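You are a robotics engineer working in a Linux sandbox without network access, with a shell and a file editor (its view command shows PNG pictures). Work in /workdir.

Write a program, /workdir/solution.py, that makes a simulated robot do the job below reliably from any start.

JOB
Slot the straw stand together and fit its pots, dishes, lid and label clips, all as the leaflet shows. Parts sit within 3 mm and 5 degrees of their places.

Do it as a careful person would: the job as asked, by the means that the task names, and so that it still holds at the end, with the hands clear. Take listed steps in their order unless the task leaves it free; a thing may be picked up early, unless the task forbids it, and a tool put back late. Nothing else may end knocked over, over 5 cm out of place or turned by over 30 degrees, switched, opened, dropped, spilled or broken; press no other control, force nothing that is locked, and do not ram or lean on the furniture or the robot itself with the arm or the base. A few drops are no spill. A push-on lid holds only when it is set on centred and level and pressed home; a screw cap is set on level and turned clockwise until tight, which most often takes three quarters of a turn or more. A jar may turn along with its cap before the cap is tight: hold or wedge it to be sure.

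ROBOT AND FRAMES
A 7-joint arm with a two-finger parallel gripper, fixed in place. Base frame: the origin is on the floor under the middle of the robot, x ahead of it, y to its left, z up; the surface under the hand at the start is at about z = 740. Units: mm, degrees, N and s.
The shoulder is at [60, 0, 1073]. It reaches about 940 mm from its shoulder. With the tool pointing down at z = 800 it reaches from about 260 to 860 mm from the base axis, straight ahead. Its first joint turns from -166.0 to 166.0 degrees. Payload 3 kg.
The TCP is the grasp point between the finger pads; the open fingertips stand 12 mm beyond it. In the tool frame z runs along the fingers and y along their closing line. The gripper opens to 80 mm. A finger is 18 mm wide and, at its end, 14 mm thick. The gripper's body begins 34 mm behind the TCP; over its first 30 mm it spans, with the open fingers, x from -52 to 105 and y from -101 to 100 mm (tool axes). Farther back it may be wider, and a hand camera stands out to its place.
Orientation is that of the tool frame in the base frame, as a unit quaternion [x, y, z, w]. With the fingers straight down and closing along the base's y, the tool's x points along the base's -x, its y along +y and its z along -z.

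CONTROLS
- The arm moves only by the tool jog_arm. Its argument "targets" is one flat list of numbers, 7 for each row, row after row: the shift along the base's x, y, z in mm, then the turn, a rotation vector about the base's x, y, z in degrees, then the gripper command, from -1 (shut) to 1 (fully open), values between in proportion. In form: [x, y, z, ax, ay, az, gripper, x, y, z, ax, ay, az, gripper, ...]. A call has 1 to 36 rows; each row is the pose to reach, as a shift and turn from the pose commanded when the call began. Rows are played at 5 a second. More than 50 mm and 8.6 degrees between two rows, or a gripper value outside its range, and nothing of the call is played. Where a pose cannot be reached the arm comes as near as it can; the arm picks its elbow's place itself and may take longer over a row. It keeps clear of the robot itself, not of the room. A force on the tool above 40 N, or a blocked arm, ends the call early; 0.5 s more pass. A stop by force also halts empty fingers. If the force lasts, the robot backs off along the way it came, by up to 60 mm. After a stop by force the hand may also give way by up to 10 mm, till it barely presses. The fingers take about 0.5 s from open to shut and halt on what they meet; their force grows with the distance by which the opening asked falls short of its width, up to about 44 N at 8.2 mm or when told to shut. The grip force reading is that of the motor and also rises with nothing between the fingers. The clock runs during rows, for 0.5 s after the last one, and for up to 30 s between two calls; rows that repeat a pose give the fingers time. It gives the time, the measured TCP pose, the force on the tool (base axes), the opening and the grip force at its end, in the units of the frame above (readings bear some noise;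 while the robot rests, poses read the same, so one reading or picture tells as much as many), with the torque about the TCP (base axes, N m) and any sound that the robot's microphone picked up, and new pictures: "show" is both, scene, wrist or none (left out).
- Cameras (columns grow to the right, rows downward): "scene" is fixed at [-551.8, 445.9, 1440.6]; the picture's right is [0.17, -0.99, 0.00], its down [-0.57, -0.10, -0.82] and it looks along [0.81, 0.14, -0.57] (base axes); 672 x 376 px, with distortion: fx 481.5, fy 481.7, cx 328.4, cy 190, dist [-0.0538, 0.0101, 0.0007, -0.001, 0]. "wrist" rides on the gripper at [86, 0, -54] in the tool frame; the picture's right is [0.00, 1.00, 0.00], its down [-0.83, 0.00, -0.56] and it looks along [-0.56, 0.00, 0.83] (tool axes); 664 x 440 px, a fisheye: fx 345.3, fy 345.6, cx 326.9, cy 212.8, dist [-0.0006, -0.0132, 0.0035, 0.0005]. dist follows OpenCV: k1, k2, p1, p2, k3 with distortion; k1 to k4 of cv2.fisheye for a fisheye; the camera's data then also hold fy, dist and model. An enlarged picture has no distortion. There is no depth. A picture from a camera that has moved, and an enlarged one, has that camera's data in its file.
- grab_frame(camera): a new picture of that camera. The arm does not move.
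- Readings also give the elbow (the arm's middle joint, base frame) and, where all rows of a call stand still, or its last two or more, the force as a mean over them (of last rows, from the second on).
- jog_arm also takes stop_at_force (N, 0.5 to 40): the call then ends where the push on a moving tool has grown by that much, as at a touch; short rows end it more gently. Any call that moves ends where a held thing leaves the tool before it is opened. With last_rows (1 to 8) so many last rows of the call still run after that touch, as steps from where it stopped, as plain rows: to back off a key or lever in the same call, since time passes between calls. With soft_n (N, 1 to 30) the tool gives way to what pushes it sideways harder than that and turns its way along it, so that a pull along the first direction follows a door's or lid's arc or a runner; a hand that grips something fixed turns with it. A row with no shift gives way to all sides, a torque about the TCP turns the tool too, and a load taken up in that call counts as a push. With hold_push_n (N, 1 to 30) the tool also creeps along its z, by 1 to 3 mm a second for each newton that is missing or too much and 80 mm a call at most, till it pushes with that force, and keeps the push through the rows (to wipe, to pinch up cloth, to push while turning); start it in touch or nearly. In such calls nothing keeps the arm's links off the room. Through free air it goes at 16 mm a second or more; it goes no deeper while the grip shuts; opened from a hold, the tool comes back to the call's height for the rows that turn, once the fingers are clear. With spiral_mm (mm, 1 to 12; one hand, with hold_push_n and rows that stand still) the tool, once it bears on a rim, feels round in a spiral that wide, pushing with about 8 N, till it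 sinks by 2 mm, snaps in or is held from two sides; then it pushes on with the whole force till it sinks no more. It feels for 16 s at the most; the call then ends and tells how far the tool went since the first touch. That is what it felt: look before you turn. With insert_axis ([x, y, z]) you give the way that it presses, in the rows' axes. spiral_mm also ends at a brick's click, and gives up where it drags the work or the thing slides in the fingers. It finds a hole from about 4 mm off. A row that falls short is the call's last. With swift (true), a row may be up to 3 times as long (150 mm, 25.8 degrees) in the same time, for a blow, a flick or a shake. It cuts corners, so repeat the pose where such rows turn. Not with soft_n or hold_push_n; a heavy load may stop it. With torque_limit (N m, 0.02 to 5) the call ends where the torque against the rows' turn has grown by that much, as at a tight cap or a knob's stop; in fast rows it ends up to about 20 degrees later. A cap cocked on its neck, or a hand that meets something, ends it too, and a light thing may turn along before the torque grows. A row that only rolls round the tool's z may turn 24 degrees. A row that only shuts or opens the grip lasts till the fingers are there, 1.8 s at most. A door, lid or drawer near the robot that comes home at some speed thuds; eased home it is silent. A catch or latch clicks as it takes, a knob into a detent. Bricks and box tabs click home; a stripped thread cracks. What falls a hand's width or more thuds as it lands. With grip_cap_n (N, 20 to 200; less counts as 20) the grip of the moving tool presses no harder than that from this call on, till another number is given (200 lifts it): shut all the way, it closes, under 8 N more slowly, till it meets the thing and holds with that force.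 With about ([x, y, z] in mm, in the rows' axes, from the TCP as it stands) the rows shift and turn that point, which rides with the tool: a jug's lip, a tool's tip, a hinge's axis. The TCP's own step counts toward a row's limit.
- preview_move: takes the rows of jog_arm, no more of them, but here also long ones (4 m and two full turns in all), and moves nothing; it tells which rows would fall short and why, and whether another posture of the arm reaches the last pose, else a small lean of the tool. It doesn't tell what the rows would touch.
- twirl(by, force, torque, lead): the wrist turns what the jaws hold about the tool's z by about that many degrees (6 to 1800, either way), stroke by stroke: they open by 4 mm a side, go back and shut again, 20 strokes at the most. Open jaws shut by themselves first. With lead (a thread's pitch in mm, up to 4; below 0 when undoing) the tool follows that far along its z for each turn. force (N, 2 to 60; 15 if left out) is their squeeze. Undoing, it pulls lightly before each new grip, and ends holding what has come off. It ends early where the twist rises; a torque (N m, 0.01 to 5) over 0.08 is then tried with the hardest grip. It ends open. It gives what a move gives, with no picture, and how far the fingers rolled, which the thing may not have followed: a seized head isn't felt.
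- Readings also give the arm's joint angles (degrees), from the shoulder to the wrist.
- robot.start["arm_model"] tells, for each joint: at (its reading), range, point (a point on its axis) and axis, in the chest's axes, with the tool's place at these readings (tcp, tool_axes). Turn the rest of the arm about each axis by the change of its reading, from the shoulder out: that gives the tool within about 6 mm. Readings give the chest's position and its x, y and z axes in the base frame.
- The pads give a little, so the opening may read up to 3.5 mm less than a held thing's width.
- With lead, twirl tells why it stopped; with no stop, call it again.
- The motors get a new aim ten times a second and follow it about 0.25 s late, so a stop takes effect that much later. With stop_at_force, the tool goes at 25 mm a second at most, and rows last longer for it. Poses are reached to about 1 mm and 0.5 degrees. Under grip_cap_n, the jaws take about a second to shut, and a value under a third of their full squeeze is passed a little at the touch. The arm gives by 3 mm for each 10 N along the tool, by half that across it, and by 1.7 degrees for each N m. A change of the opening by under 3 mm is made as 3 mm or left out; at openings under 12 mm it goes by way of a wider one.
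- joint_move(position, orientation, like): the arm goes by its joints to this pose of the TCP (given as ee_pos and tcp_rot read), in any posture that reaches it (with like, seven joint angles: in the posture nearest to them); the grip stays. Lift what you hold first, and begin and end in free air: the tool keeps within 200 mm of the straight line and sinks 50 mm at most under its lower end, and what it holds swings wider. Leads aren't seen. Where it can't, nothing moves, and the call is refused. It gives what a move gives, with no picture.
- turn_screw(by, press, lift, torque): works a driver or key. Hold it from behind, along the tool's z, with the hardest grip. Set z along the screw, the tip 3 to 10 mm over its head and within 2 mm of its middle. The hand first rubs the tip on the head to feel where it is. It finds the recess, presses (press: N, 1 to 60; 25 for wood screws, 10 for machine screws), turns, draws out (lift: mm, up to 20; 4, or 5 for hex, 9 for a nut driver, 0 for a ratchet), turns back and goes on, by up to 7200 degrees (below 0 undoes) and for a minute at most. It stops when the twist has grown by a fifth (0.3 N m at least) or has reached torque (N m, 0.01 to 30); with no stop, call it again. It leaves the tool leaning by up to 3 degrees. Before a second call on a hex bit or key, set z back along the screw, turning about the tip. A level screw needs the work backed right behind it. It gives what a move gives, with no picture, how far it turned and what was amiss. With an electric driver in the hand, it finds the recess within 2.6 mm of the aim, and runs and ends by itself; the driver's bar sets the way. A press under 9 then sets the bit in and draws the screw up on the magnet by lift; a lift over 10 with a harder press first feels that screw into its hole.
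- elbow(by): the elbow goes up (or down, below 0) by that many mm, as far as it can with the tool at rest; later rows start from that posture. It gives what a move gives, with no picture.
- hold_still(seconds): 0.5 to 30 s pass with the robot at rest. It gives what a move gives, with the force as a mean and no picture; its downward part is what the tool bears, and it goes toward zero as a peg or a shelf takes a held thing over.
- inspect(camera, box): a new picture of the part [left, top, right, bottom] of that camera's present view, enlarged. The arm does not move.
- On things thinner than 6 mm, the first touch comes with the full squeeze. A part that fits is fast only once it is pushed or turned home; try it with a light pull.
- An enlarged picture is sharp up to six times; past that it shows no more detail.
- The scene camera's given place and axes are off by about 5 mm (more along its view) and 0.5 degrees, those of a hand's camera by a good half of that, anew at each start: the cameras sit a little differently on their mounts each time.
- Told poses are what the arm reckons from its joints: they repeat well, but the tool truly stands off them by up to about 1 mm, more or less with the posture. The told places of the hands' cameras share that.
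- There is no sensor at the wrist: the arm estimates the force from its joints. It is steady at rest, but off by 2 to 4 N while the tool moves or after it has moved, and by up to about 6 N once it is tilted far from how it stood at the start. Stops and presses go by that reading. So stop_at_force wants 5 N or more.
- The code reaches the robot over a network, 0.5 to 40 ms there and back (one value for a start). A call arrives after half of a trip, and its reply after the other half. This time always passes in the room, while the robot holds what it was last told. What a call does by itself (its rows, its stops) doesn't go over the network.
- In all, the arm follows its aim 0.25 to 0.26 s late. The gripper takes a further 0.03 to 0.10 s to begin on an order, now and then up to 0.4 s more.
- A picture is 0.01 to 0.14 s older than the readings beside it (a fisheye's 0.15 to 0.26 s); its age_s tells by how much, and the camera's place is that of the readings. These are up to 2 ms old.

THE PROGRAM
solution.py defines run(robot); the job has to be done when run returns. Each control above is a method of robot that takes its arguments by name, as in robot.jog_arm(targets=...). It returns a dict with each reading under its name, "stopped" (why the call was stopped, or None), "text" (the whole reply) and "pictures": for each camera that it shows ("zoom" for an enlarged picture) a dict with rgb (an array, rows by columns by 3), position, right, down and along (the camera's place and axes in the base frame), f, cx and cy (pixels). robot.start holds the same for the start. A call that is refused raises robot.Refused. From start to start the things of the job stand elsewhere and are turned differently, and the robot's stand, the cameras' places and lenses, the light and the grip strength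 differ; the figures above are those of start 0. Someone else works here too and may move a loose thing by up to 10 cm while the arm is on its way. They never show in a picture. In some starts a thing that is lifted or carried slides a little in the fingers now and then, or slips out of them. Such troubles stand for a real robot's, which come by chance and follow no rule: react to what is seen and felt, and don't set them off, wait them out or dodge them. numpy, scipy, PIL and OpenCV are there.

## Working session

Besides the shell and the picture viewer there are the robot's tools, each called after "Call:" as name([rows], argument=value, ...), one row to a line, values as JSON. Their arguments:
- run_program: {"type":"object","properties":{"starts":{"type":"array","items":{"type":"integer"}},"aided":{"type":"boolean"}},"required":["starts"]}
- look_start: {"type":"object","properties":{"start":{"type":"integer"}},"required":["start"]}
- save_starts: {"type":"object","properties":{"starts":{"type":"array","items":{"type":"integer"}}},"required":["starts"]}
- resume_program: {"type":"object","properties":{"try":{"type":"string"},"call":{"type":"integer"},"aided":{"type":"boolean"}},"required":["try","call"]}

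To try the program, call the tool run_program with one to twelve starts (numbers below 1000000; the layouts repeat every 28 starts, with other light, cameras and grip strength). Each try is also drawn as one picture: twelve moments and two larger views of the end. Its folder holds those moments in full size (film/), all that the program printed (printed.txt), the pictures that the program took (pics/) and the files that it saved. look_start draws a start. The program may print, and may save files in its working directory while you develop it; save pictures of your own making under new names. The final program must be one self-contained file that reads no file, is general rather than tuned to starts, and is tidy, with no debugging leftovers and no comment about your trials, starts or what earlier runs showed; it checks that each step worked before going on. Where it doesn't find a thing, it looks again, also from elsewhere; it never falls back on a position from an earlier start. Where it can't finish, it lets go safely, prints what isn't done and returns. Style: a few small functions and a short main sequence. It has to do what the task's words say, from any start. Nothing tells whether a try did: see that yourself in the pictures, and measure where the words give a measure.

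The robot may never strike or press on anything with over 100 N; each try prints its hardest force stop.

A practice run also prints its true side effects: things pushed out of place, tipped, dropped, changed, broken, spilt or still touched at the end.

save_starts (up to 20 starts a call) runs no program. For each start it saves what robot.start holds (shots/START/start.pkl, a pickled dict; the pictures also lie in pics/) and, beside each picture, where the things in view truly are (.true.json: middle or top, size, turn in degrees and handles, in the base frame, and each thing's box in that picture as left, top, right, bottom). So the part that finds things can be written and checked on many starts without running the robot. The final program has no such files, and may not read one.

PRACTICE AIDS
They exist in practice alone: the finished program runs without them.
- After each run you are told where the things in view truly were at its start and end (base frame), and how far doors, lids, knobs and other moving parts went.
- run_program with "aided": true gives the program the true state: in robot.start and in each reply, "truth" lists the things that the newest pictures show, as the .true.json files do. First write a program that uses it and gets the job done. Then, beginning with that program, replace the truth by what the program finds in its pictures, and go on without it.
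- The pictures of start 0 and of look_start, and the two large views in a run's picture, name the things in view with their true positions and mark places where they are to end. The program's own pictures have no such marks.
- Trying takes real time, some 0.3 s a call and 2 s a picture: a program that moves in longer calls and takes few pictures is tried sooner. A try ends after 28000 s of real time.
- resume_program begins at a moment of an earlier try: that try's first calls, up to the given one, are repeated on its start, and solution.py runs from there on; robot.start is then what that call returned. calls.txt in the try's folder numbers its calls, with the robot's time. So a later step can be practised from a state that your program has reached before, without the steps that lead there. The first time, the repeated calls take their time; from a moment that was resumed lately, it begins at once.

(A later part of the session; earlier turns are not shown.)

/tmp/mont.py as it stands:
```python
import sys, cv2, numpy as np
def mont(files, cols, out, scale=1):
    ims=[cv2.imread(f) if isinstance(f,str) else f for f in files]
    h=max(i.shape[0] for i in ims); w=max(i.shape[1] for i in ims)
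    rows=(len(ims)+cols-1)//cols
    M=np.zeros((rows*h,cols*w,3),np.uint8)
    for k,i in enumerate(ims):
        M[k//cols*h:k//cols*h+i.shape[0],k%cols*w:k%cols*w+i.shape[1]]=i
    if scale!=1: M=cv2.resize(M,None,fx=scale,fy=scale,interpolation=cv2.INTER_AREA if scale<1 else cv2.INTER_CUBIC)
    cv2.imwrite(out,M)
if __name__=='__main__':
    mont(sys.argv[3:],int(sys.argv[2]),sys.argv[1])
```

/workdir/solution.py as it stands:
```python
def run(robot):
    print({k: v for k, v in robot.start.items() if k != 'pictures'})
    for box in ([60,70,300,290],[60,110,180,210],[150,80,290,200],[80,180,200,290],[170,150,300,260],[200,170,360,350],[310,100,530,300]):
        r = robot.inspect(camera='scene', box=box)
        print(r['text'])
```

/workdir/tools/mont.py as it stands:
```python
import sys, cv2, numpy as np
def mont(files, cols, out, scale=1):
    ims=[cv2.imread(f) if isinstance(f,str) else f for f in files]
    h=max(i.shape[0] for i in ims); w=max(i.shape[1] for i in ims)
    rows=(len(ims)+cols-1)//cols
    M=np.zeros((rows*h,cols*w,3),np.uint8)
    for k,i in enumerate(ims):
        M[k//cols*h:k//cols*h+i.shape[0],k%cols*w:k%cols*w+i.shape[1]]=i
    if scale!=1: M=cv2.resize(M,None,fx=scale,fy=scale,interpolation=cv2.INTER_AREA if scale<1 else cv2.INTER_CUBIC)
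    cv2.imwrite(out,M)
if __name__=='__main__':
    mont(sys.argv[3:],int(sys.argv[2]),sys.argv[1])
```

View /workdir/pics/m1.png

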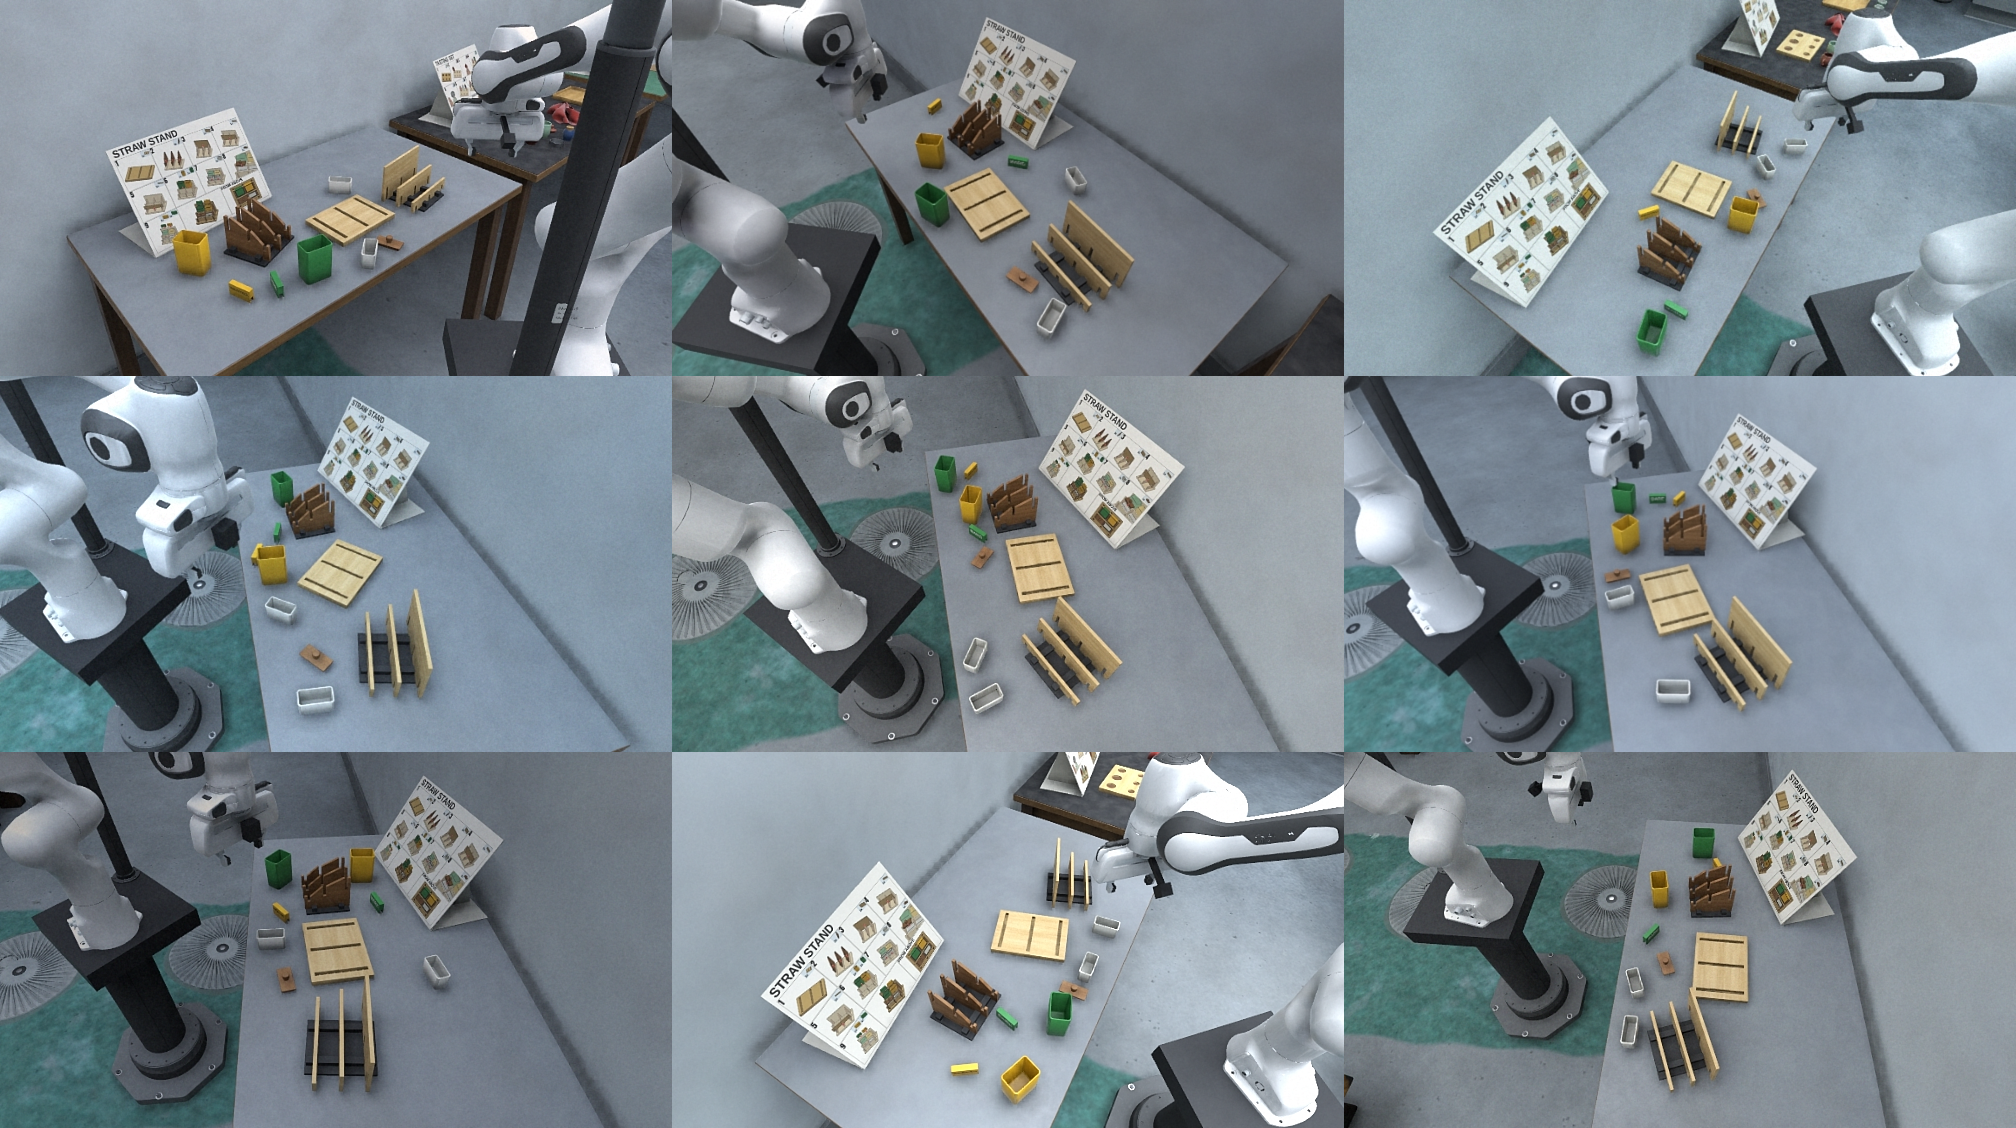

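```bash
cd /workdir; cat > tools/devlib.py <<'EOF'
import numpy as np, pickle
from scipy.spatial.transform import Rotation as Rot
DOWN = np.diag([-1., 1., -1.])
def rz(a): return Rot.from_euler('z', a, degrees=True).as_matrix()
def down(yaw, pitch=0): return rz(yaw) @ Rot.from_euler('y', pitch, degrees=True).as_matrix() @ DOWN
class Arm:
    def __init__(s, robot):
        s.r = robot; s.last = robot.start; s.g = 1.0
        s.p = np.array(s.last['ee_pos'], float); s.R = Rot.from_quat(s.last['tcp_rot']).as_matrix()
    def go(s, p=None, R=None, g=None, step=45, hold=1, **kw):
        p = s.p if p is None else np.array(p, float); R = s.R if R is None else R
        if g is not None: s.g = g
        d = p - s.p; rv = Rot.from_matrix(R @ s.R.T).as_rotvec(degrees=True)
        n = int(max(1, np.ceil(np.linalg.norm(d) / step), np.ceil(np.linalg.norm(rv) / 8)))
        rows = [[*(d * k / n), *(rv * k / n), s.g] for k in range(1, n + 1)]
        rows += [rows[-1]] * hold
        s.last = s.r.jog_arm(targets=[float(v) for r in rows for v in r], **kw)
        s.p, s.R = p, R
        if s.last['stopped']:
            print('STOP', s.last['stopped'])
            s.p = np.array(s.last['ee_pos'], float); s.R = Rot.from_quat(s.last['tcp_rot']).as_matrix()
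        return s.last
    def cam_at(s, target, yaw, dist, pitch=0, **kw):
        R = down(yaw, pitch)
        c = np.array(target) - dist * (R @ np.array([-0.563, 0, 0.8265]))
        return s.go(c - R @ np.array([86., 0, -54]), R, **kw)
EOF
cat > tools/e1.py <<'EOF'
def run(robot):
    a = Arm(robot)
    T = robot.start['truth']
    for box in ([68,140,150,186],[130,110,212,156],[180,92,262,138],[90,170,172,216],[150,150,232,196],[200,135,282,181],[100,215,182,261],[160,200,242,246],[215,175,297,221]):
        r = robot.inspect(camera='scene', box=box)
    r = a.go([300,600,1080], down(60), show='both'); print(r['text'])
    r = a.go([300,680,1050], down(60,-25), show='both'); print(r['text'])
EOF
cat tools/devlib.py tools/e1.py > solution.py
```

```text
(no output)
```

Call:
run_program(starts=[0], aided=true)

```text
start 0: the program ran to its end; ended at 4 s after 11 calls; force stops 0; side effects: none; picture: runs/003_start0/film.png
truly, at the start (base frame, mm): stand base middle [457.0, 560.0, 749.0], turned -155.0 degrees; cross panel middle [189.0, 699.0, 798.0], turned -66.0 degrees; low slotted board middle [532.0, 290.0, 766.0], turned -46.0 degrees; cross panel middle [211.0, 651.0, 798.0], turned -66.0 degrees; medium slotted board middle [570.0, 326.0, 781.0], turned -46.0 degrees; cross panel middle [232.0, 604.0, 798.0], turned -66.0 degrees; tall slotted board middle [607.0, 362.0, 808.0], turned -46.0 degrees; green straw pot middle [180.0, 395.0, 790.0], turned -9.0 degrees; sugar dish middle [361.0, 210.0, 763.0], turned 155.0 degrees; green label clip middle [-18.0, 641.0, 757.0], turned 144.0 degrees; yellow straw pot middle [108.0, 760.0, 790.0], turned 125.0 degrees; sugar dish middle [270.0, 455.0, 763.0], turned -32.0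 degrees; yellow label clip middle [34.0, 680.0, 757.0], turned -126.0 degrees; dish lid middle [299.0, 288.0, 754.0], turned -68.0 degrees; board rest middle [570.0, 326.0, 751.0], turned -46.0 degrees
truly, at the end (base frame, mm): stand base middle [457.0, 560.0, 749.0], turned -155.0 degrees; cross panel middle [189.0, 699.0, 798.0], turned -66.0 degrees; low slotted board middle [532.0, 290.0, 766.0], turned -46.0 degrees; cross panel middle [211.0, 651.0, 798.0], turned -66.0 degrees; medium slotted board middle [570.0, 326.0, 781.0], turned -46.0 degrees; cross panel middle [232.0, 604.0, 798.0], turned -66.0 degrees; tall slotted board middle [607.0, 362.0, 808.0], turned -46.0 degrees; green straw pot middle [180.0, 395.0, 790.0], turned -9.0 degrees; sugar dish middle [361.0, 210.0, 763.0], turned 155.0 degrees; green label clip middle [-18.0, 641.0, 757.0], turned 144.0 degrees; yellow straw pot middle [108.0, 760.0, 790.0], turned 125.0 degrees; sugar dish middle [270.0, 455.0, 763.0], turned -32.0 degrees; yellow label clip middle [34.0, 680.0, 757.0], turned -126.0 degrees; dish lid middle [299.0, 288.0, 754.0], turned -68.0 degrees; panel rest middle [211.0, 651.0, 751.0], turned 24.0 degrees; leaflet middle [278.0, 930.0, 873.0], turned -39.0 degrees
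time_s: 2.6
ee_pos: [299.2, 600.3, 1080.3]
tcp_rot: [-0.501, 0.866, 0.001, 0.0]
contact_force: [0.8, -0.7, -0.9]
moment: [0.15, -0.18, -0.18]
finger_gap: 79.9
grip_force: 0.0
joint angles: [53.7, 17.5, 16.6, 94.7, -5.2, 68.5, 11.4]
elbow: [142.0, 151.0, 1350.9]
joints allow a turn about the tool's z of: [110.0, -240.0]
chest position: [0.1, -0.1, 1073.0]
chest axes: [[1.0, 0.0001, 0.0], [-0.0001, 1.0, 0.0], [0.0, 0.0, 1.0]]
time_s: 4.1
ee_pos: [299.3, 680.3, 1049.6]
tcp_rot: [-0.488, 0.846, 0.109, 0.185]
contact_force: [0.4, -1.8, 0.4]
moment: [0.16, -0.18, -0.03]
finger_gap: 79.9
grip_force: 0.1
joint angles: [58.1, 21.2, 14.2, 101.8, -16.7, 34.1, 22.3]
elbow: [143.0, 170.9, 1339.0]
joints allow a turn about the tool's z of: [140.0, -250.0]
chest position: [0.1, -0.1, 1073.0]
chest axes: [[1.0, 0.0, 0.0], [0.0, 1.0, 0.0], [0.0, 0.0, 1.0]]
```

```bash
cd /workdir; ls runs/003_start0/pics/*.png; python3 tools/mont.py pics/m1.png 3 runs/003_start0/pics/00[1-9]_zoom.png
```

```text
runs/003_start0/pics/000_scene.png
runs/003_start0/pics/000_wrist.png
runs/003_start0/pics/001_zoom.png
runs/003_start0/pics/002_zoom.png
runs/003_start0/pics/003_zoom.png
runs/003_start0/pics/004_zoom.png
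runs/003_start0/pics/005_zoom.png
runs/003_start0/pics/006_zoom.png
runs/003_start0/pics/007_zoom.png
runs/003_start0/pics/008_zoom.png
runs/003_start0/pics/009_zoom.png
runs/003_start0/pics/010_scene.png
runs/003_start0/pics/010_wrist.png
runs/003_start0/pics/011_scene.png
runs/003_start0/pics/011_wrist.png
```

View /workdir/pics/m1.png

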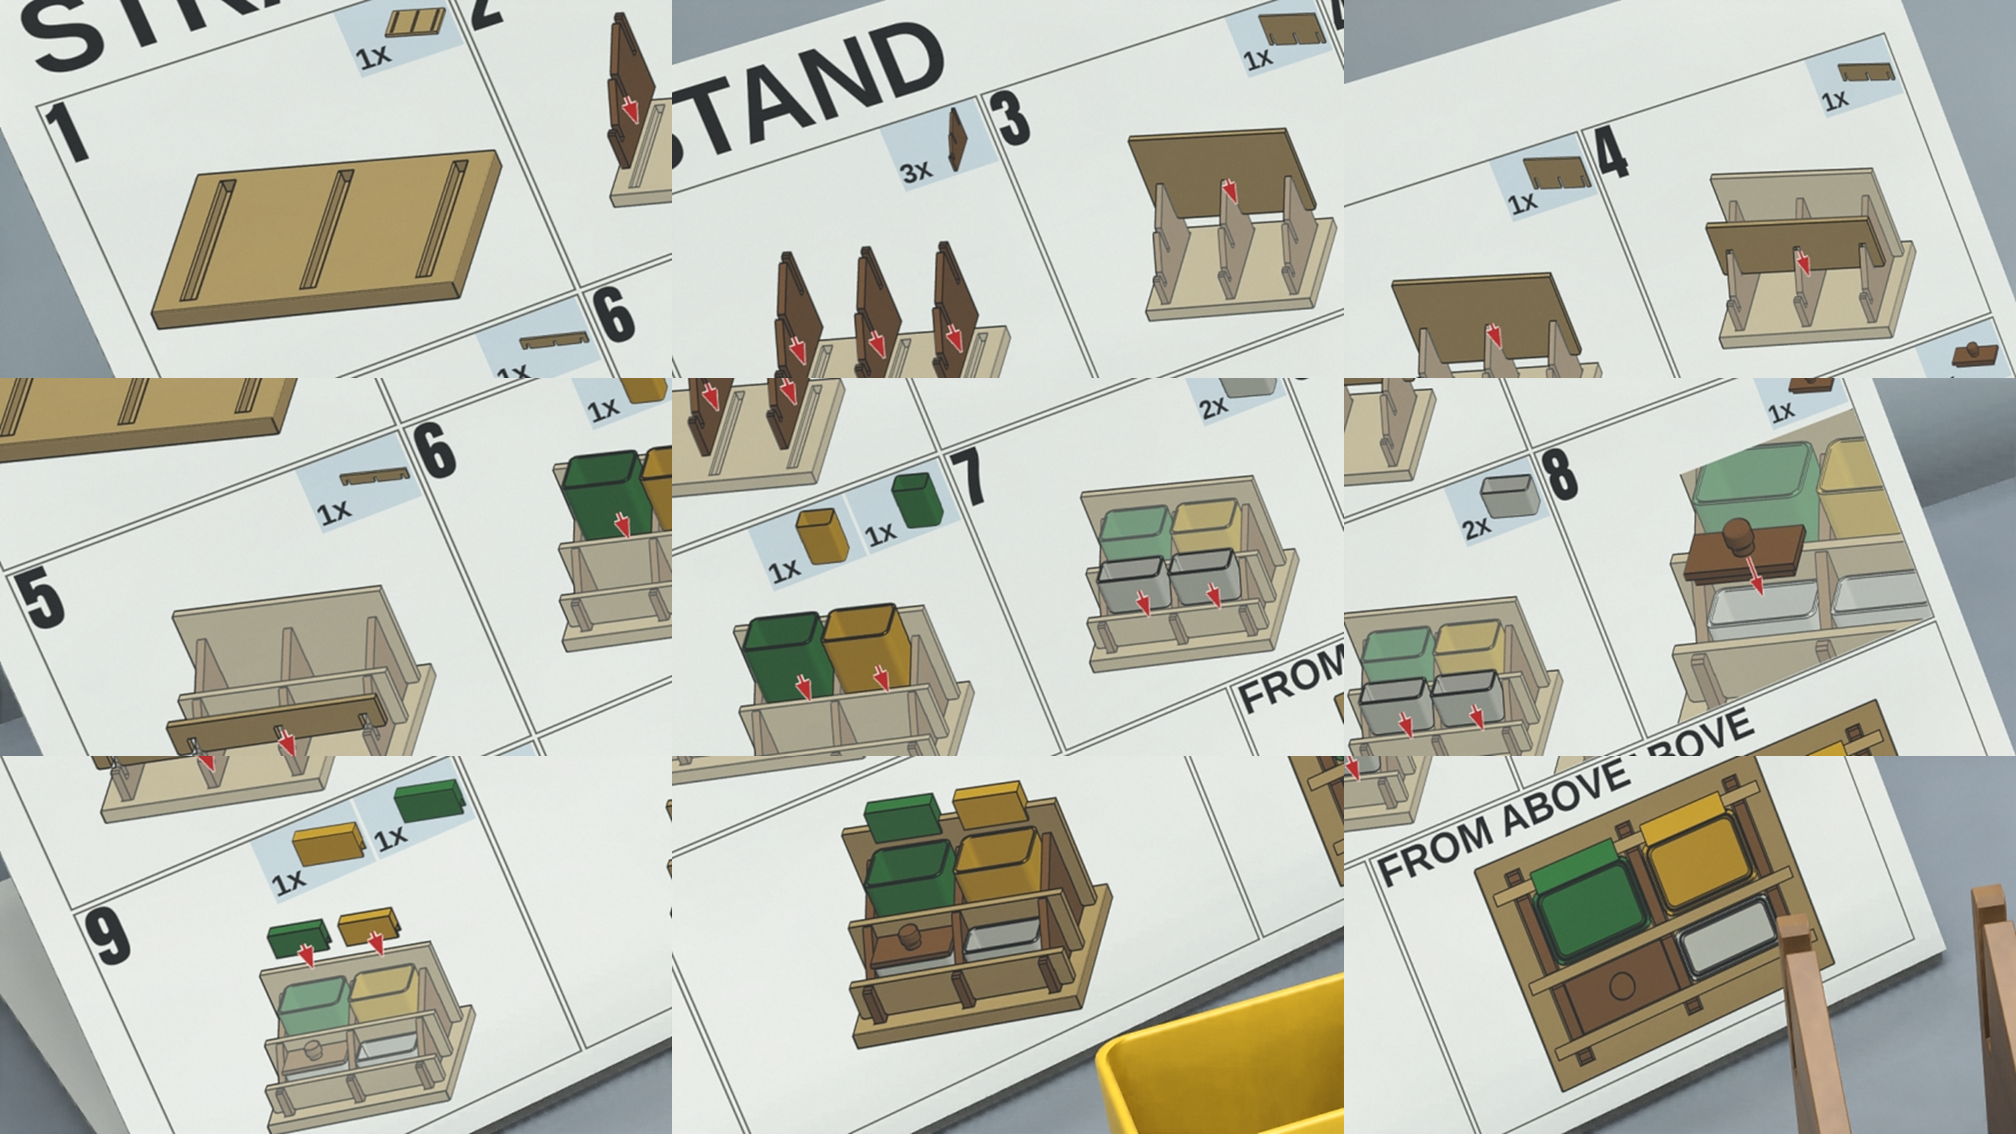

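```bash
cd /workdir; python3 - <<'EOF'
import cv2, numpy as np, sys
sys.path.insert(0,'tools'); from mont import mont
ims=[]
for s in range(20):
    im=cv2.imread(f'shots/{s}/pics/000_scene.png')
    ims.append(im)
mont(ims[10:20],3,'pics/m2.png')
import glob,json
for s in range(20):
    for c in ('scene','wrist'):
        t=json.load(open(f'shots/{s}/pics/000_{c}.true.json'))
        for x in t['things']:
            if x['name']=='leaflet' or set(x)-{'name','centre','size','yaw','tilt','foot_top_z','box'}: print(s,c,x)
        if set(t)-{'time_s','things'}: print(t.keys())
EOF
```

```text
(no output)
```

View /workdir/pics/m2.png

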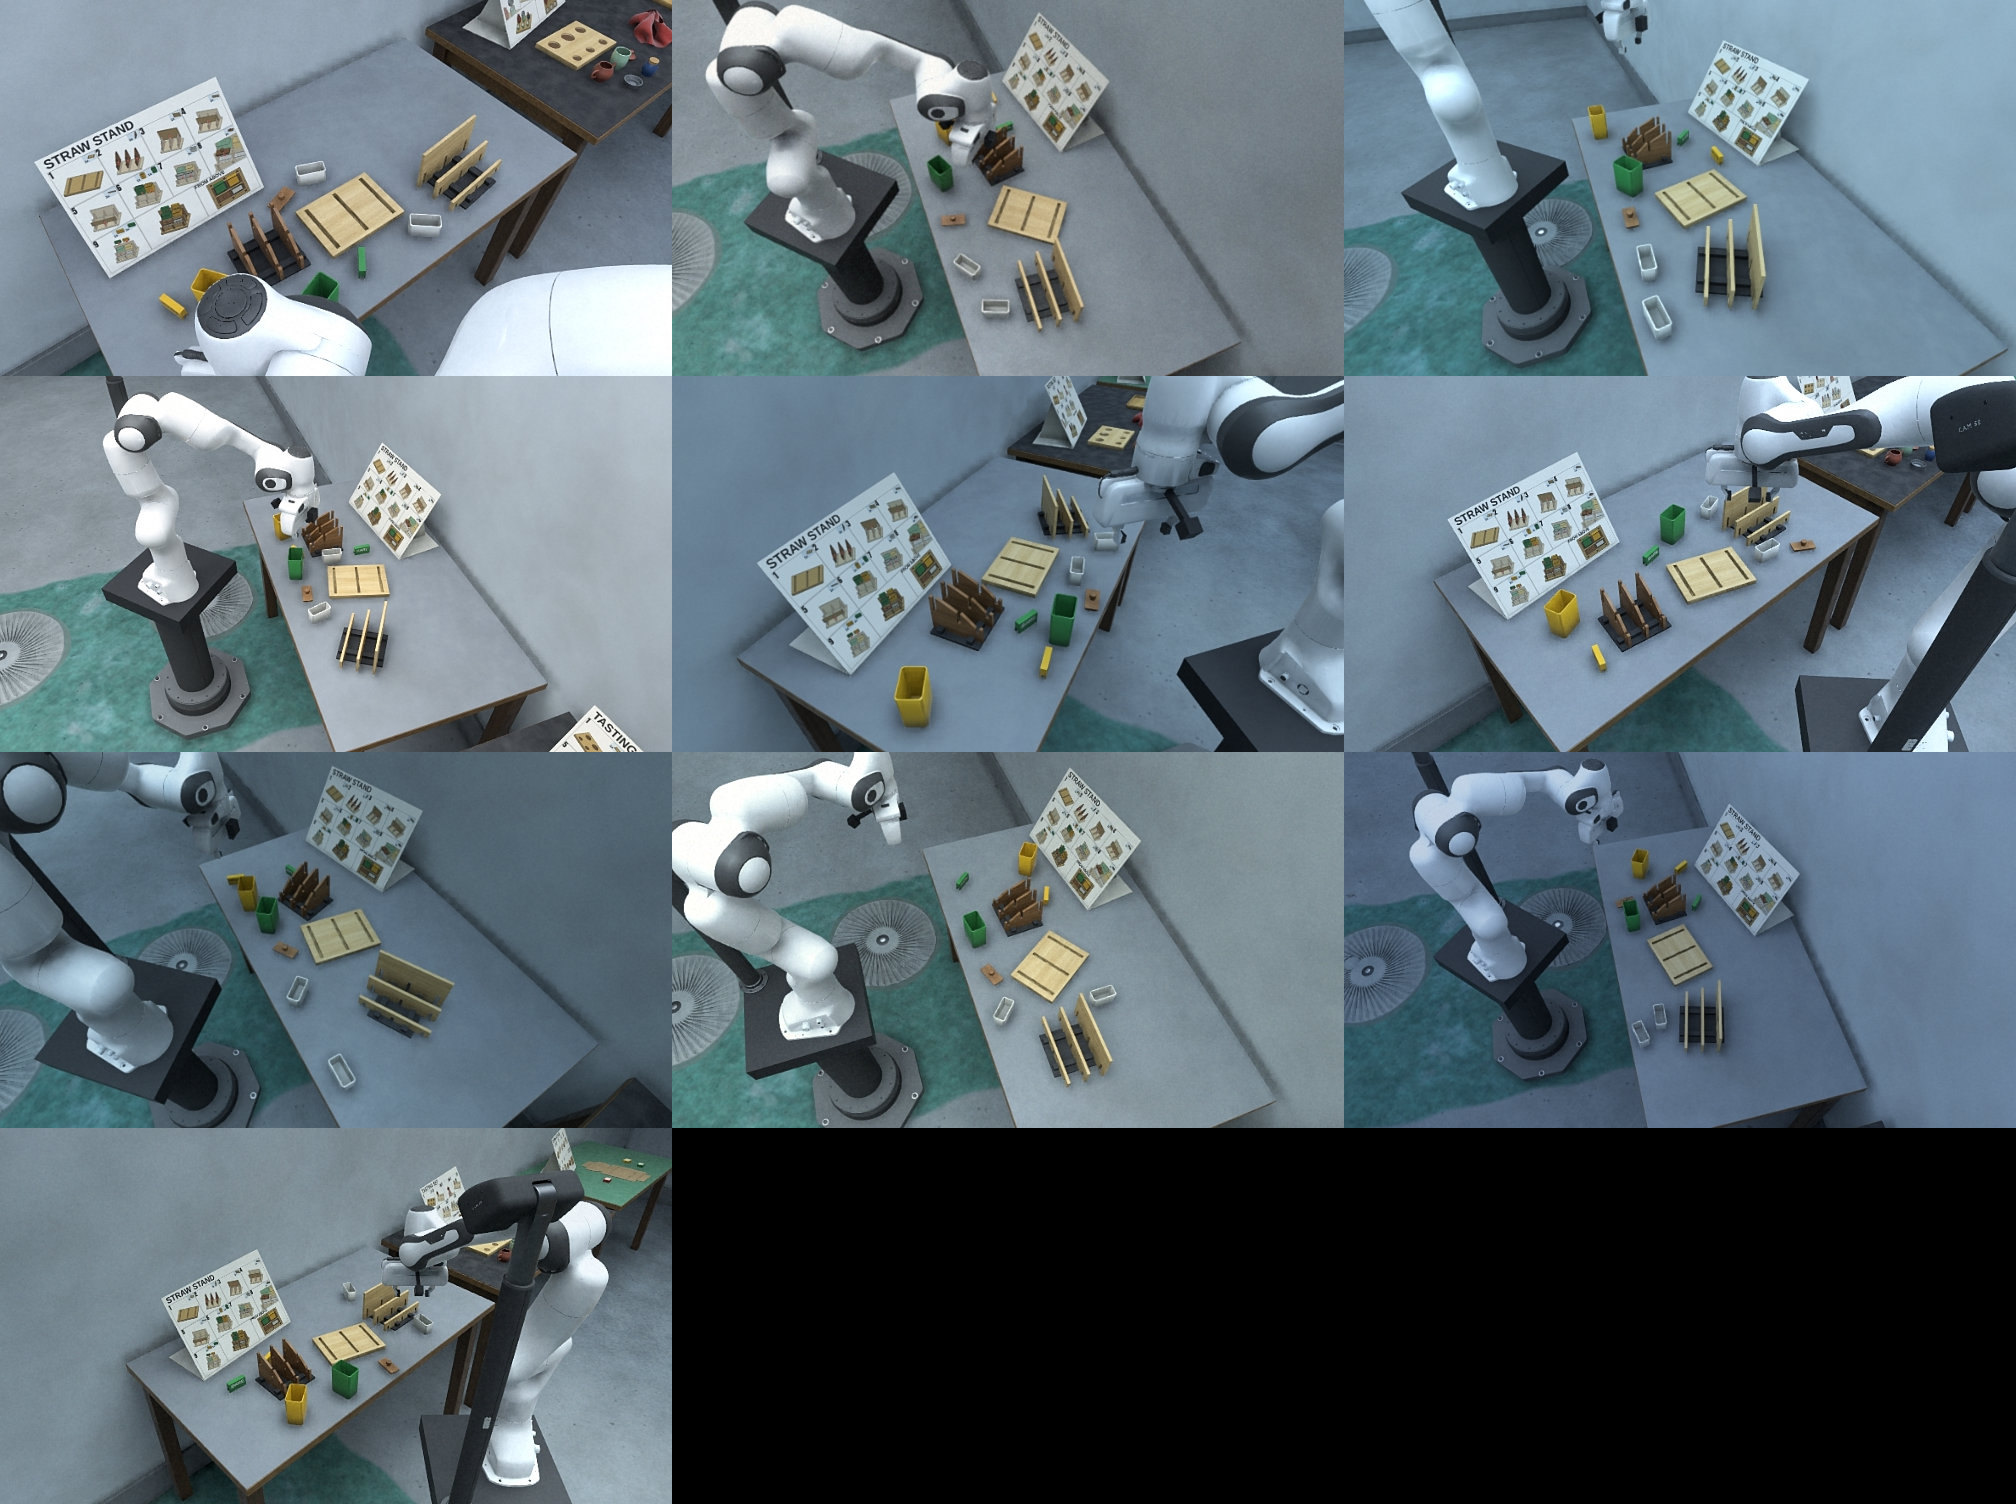

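View /workdir/runs/003_start0/pics/011_wrist.png

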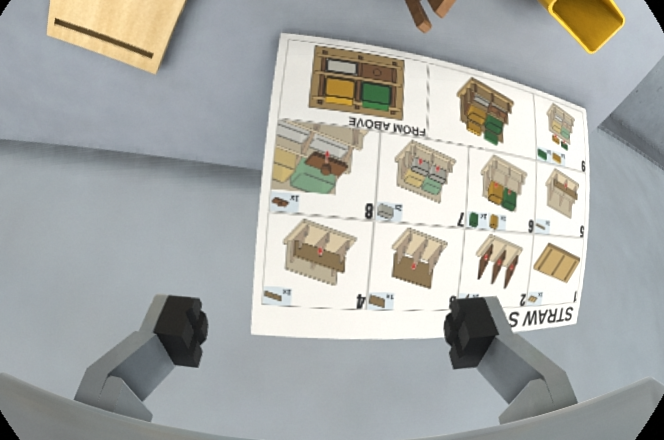

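```bash
cd /workdir; cat > tools/e2.py <<'EOF'
def zoom_at(robot, a, target, half):
    R = Rot.from_quat(a.last['tcp_rot']).as_matrix(); p = np.array(a.last['ee_pos'])
    q = R.T @ (np.array(target) - p) - np.array([86., 0, -54])
    x, y, z = q @ [0, 1, 0], q @ [-.8265, 0, -.563], q @ [-.563, 0, .8265]
    th = np.arctan2(np.hypot(x, y), z); k = 345.3 * th / max(np.hypot(x, y), 1e-9)
    u, v = 326.9 + k * x, 212.8 + k * y
    w = 345 * half / np.linalg.norm(q)
    return robot.inspect(camera='wrist', box=[int(max(0, u - w)), int(max(0, v - w * .66)), int(min(664, u + w)), int(min(440, v + w * .66))])

def run(robot):
    a = Arm(robot)
    T = {}
    for t in robot.start['truth']: T.setdefault(t['name'], []).append(t)
    n = [0]
    def view(name, tgt, yaw, dist, pitch, halves):
        a.go([a.p[0], a.p[1], max(a.p[2], 1000)])
        R = down(yaw, pitch)
        c = np.array(tgt) - dist * (R @ np.array([-0.563, 0, 0.8265])); p = c - R @ np.array([86., 0, -54])
        a.go([p[0], p[1], max(p[2], 1000)], R)
        a.go(p, R, show='wrist', hold=2); n[0] += 1
        print(n[0], name, a.last['ee_pos'], a.last['joint angles'])
        for off, h in halves:
            zoom_at(robot, a, np.array(tgt) + off, h); n[0] += 1
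    b = T['stand base'][0]; c = np.array(b['centre']) + [0, 0, 9]; R = rz(b['yaw'])
    view('base', c, 115, 260, 34.3, [(0, 130), (R @ [0, 60, 0], 30), (R @ [0, -60, 0], 30), (R @ [88, 60, 0], 30), (R @ [-88, -60, 0], 30)])
    view('base', c, 25, 260, 0, [(0, 130), (R @ [0, 60, 0], 30), (R @ [88, -60, 0], 30)])
    p = T['cross panel'][2]; c = np.array(p['centre']); R = rz(p['yaw'])
    view('panel', c, 114, 300, -20, [(0, 100), (R @ [0, 55, 30], 35), (R @ [0, -5, 0], 35), (R @ [0, -55, -25], 35)])
    p = T['cross panel'][1]; c = np.array(p['centre'])
    view('panel top', c, 24, 280, 30, [(0, 120), (R @ [0, 55, 40], 35)])
    p = T['low slotted board'][0]; c = np.array(p['centre']); R = rz(p['yaw'])
    view('low', c, 44, 300, -20, [(0, 130), (R @ [0, 0, 0], 35), (R @ [85, 0, 0], 35)])
    p = T['medium slotted board'][0]; c = np.array(p['centre'])
    view('boards', c, -46, 300, 0, [(0, 130)])
    view('boards', c, 44, 300, 30, [(0, 130)])
    for name in ('green straw pot', 'sugar dish', 'dish lid', 'green label clip', 'yellow label clip'):
        p = T[name][0]; c = np.array(p['centre'])
        rad = np.degrees(np.arctan2(c[1], c[0]))
        for k in (0, 90):
            y = (p['yaw'] + k - rad + 90) % 180 - 90 + rad
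            view(name, c, y, 290, -15, [(0, 80 if 'pot' in name else 50)])
        view(name, c, y, 240, 34, [(0, 70 if 'pot' in name else 50)])
EOF
cat tools/devlib.py tools/e2.py > solution.py
```

```text
(no output)
```

Call:
run_program(starts=[0], aided=true)

```text
start 0: the program ran to its end; ended at 122 s after 100 calls; force stops 0; side effects: none; picture: runs/004_start0/film.png
truly, at the start (base frame, mm): stand base middle [457.0, 560.0, 749.0], turned -155.0 degrees; cross panel middle [189.0, 699.0, 798.0], turned -66.0 degrees; low slotted board middle [532.0, 290.0, 766.0], turned -46.0 degrees; cross panel middle [211.0, 651.0, 798.0], turned -66.0 degrees; medium slotted board middle [570.0, 326.0, 781.0], turned -46.0 degrees; cross panel middle [232.0, 604.0, 798.0], turned -66.0 degrees; tall slotted board middle [607.0, 362.0, 808.0], turned -46.0 degrees; green straw pot middle [180.0, 395.0, 790.0], turned -9.0 degrees; sugar dish middle [361.0, 210.0, 763.0], turned 155.0 degrees; green label clip middle [-18.0, 641.0, 757.0], turned 144.0 degrees; yellow straw pot middle [108.0, 760.0, 790.0], turned 125.0 degrees; sugar dish middle [270.0, 455.0, 763.0], turned -32.0 degrees; yellow label clip middle [34.0, 680.0, 757.0], turned -126.0 degrees; dish lid middle [299.0, 288.0, 754.0], turned -68.0 degrees; board rest middle [570.0, 326.0, 751.0], turned -46.0 degrees
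truly, at the end (base frame, mm): stand base middle [457.0, 560.0, 749.0], turned -155.0 degrees; cross panel middle [189.0, 699.0, 798.0], turned -66.0 degrees; low slotted board middle [532.0, 290.0, 766.0], turned -46.0 degrees; cross panel middle [211.0, 651.0, 798.0], turned -66.0 degrees; medium slotted board middle [570.0, 326.0, 781.0], turned -46.0 degrees; cross panel middle [232.0, 604.0, 798.0], turned -66.0 degrees; tall slotted board middle [607.0, 362.0, 808.0], turned -46.0 degrees; green straw pot middle [180.0, 395.0, 790.0], turned -9.0 degrees; sugar dish middle [361.0, 210.0, 763.0], turned 155.0 degrees; green label clip middle [-18.0, 641.0, 757.0], turned 144.0 degrees; yellow straw pot middle [108.0, 760.0, 790.0], turned 125.0 degrees; sugar dish middle [270.0, 455.0, 763.0], turned -32.0 degrees; yellow label clip middle [34.0, 680.0, 757.0], turned -126.0 degrees; dish lid middle [299.0, 288.0, 754.0], turned -68.0 degrees; panel rest middle [211.0, 651.0, 751.0], turned 24.0 degrees; leaflet middle [278.0, 930.0, 873.0], turned -39.0 degrees
1 base [439.9, 597.3, 924.8] [58.8, 56.4, 11.9, 53.5, -34.5, 96.0, -43.3]
7 base [402.5, 534.4, 918.7] [48.7, 25.2, 9.4, 107.6, -5.5, 47.5, 35.9]
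11 panel [290.8, 472.7, 951.6] [40.7, 2.7, 21.6, 138.4, 30.6, 29.8, -77.2]
16 panel top [235.2, 661.8, 987.9] [59.6, 45.7, 15.2, 63.3, 11.1, 92.6, 46.9]
19 low [428.7, 190.0, 919.9] [49.2, -11.1, -21.9, 164.4, 13.4, 7.2, -30.2]
23 boards [512.3, 386.1, 974.7] [30.8, 14.2, 10.1, 115.0, -3.2, 51.0, 88.7]
25 boards [587.4, 343.7, 990.5] [23.3, 40.9, 17.0, 69.3, -13.5, 101.3, -3.8]
27 green straw pot [58.1, 414.0, 949.6] [34.9, -20.0, 61.4, 149.9, 4.2, 43.4, 100.0]
29 green straw pot [161.2, 273.9, 995.8] [25.4, -73.5, 50.5, 173.8, 61.8, 68.4, -54.4]
31 green straw pot [186.4, 434.5, 983.0] [25.9, 16.4, 52.3, 116.3, -12.8, 88.4, 4.4]
33 sugar dish [249.9, 261.9, 969.0] [14.8, -47.4, 53.4, 166.3, 29.3, 48.4, 62.8]
35 sugar dish [309.6, 99.0, 996.1] [67.9, -95.3, -62.5, 173.7, -62.4, 83.2, -2.9]
37 sugar dish [378.4, 246.3, 984.5] [113.1, 2.8, -70.1, 129.3, -9.8, 81.8, -18.8]
39 dish lid [345.2, 174.5, 987.3] [89.9, -73.2, -68.4, 159.8, -53.8, 70.5, -43.7]
41 dish lid [185.5, 242.3, 987.5] [118.1, -82.7, -53.2, 173.8, -67.9, 86.7, 91.9]
43 dish lid [336.3, 303.1, 975.0] [142.7, -76.8, -82.9, 124.2, -43.9, 102.0, 68.3]
45 green label clip [81.9, 568.8, 990.5] [142.1, 11.4, -58.0, 125.0, 32.1, 45.5, -81.2]
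47 green label clip [-89.7, 541.8, 990.4] [134.8, 4.9, -27.5, 128.5, -15.4, 39.0, 65.0]
49 green label clip [6.5, 673.5, 978.3] [95.1, 51.6, -12.6, 53.2, 27.2, 105.5, 30.7]
51 yellow label clip [-37.6, 580.6, 990.6] [98.4, 8.1, 3.0, 123.8, -17.9, 38.9, 60.2]
53 yellow label clip [133.6, 608.4, 990.2] [84.5, 13.2, -4.3, 115.7, 20.3, 46.2, -77.2]
55 yellow label clip [11.5, 696.4, 977.6] [102.9, 50.8, -4.9, 54.4, -17.2, 97.2, -43.7]
```

```bash
cd /workdir; P=runs/004_start0/pics; python3 tools/mont.py pics/m1.png 3 $P/00[1-9]*.png;  python3 tools/mont.py pics/m2.png 3 $P/01[1-8]*.png $P/024*.png
```

```text
(no output)
```

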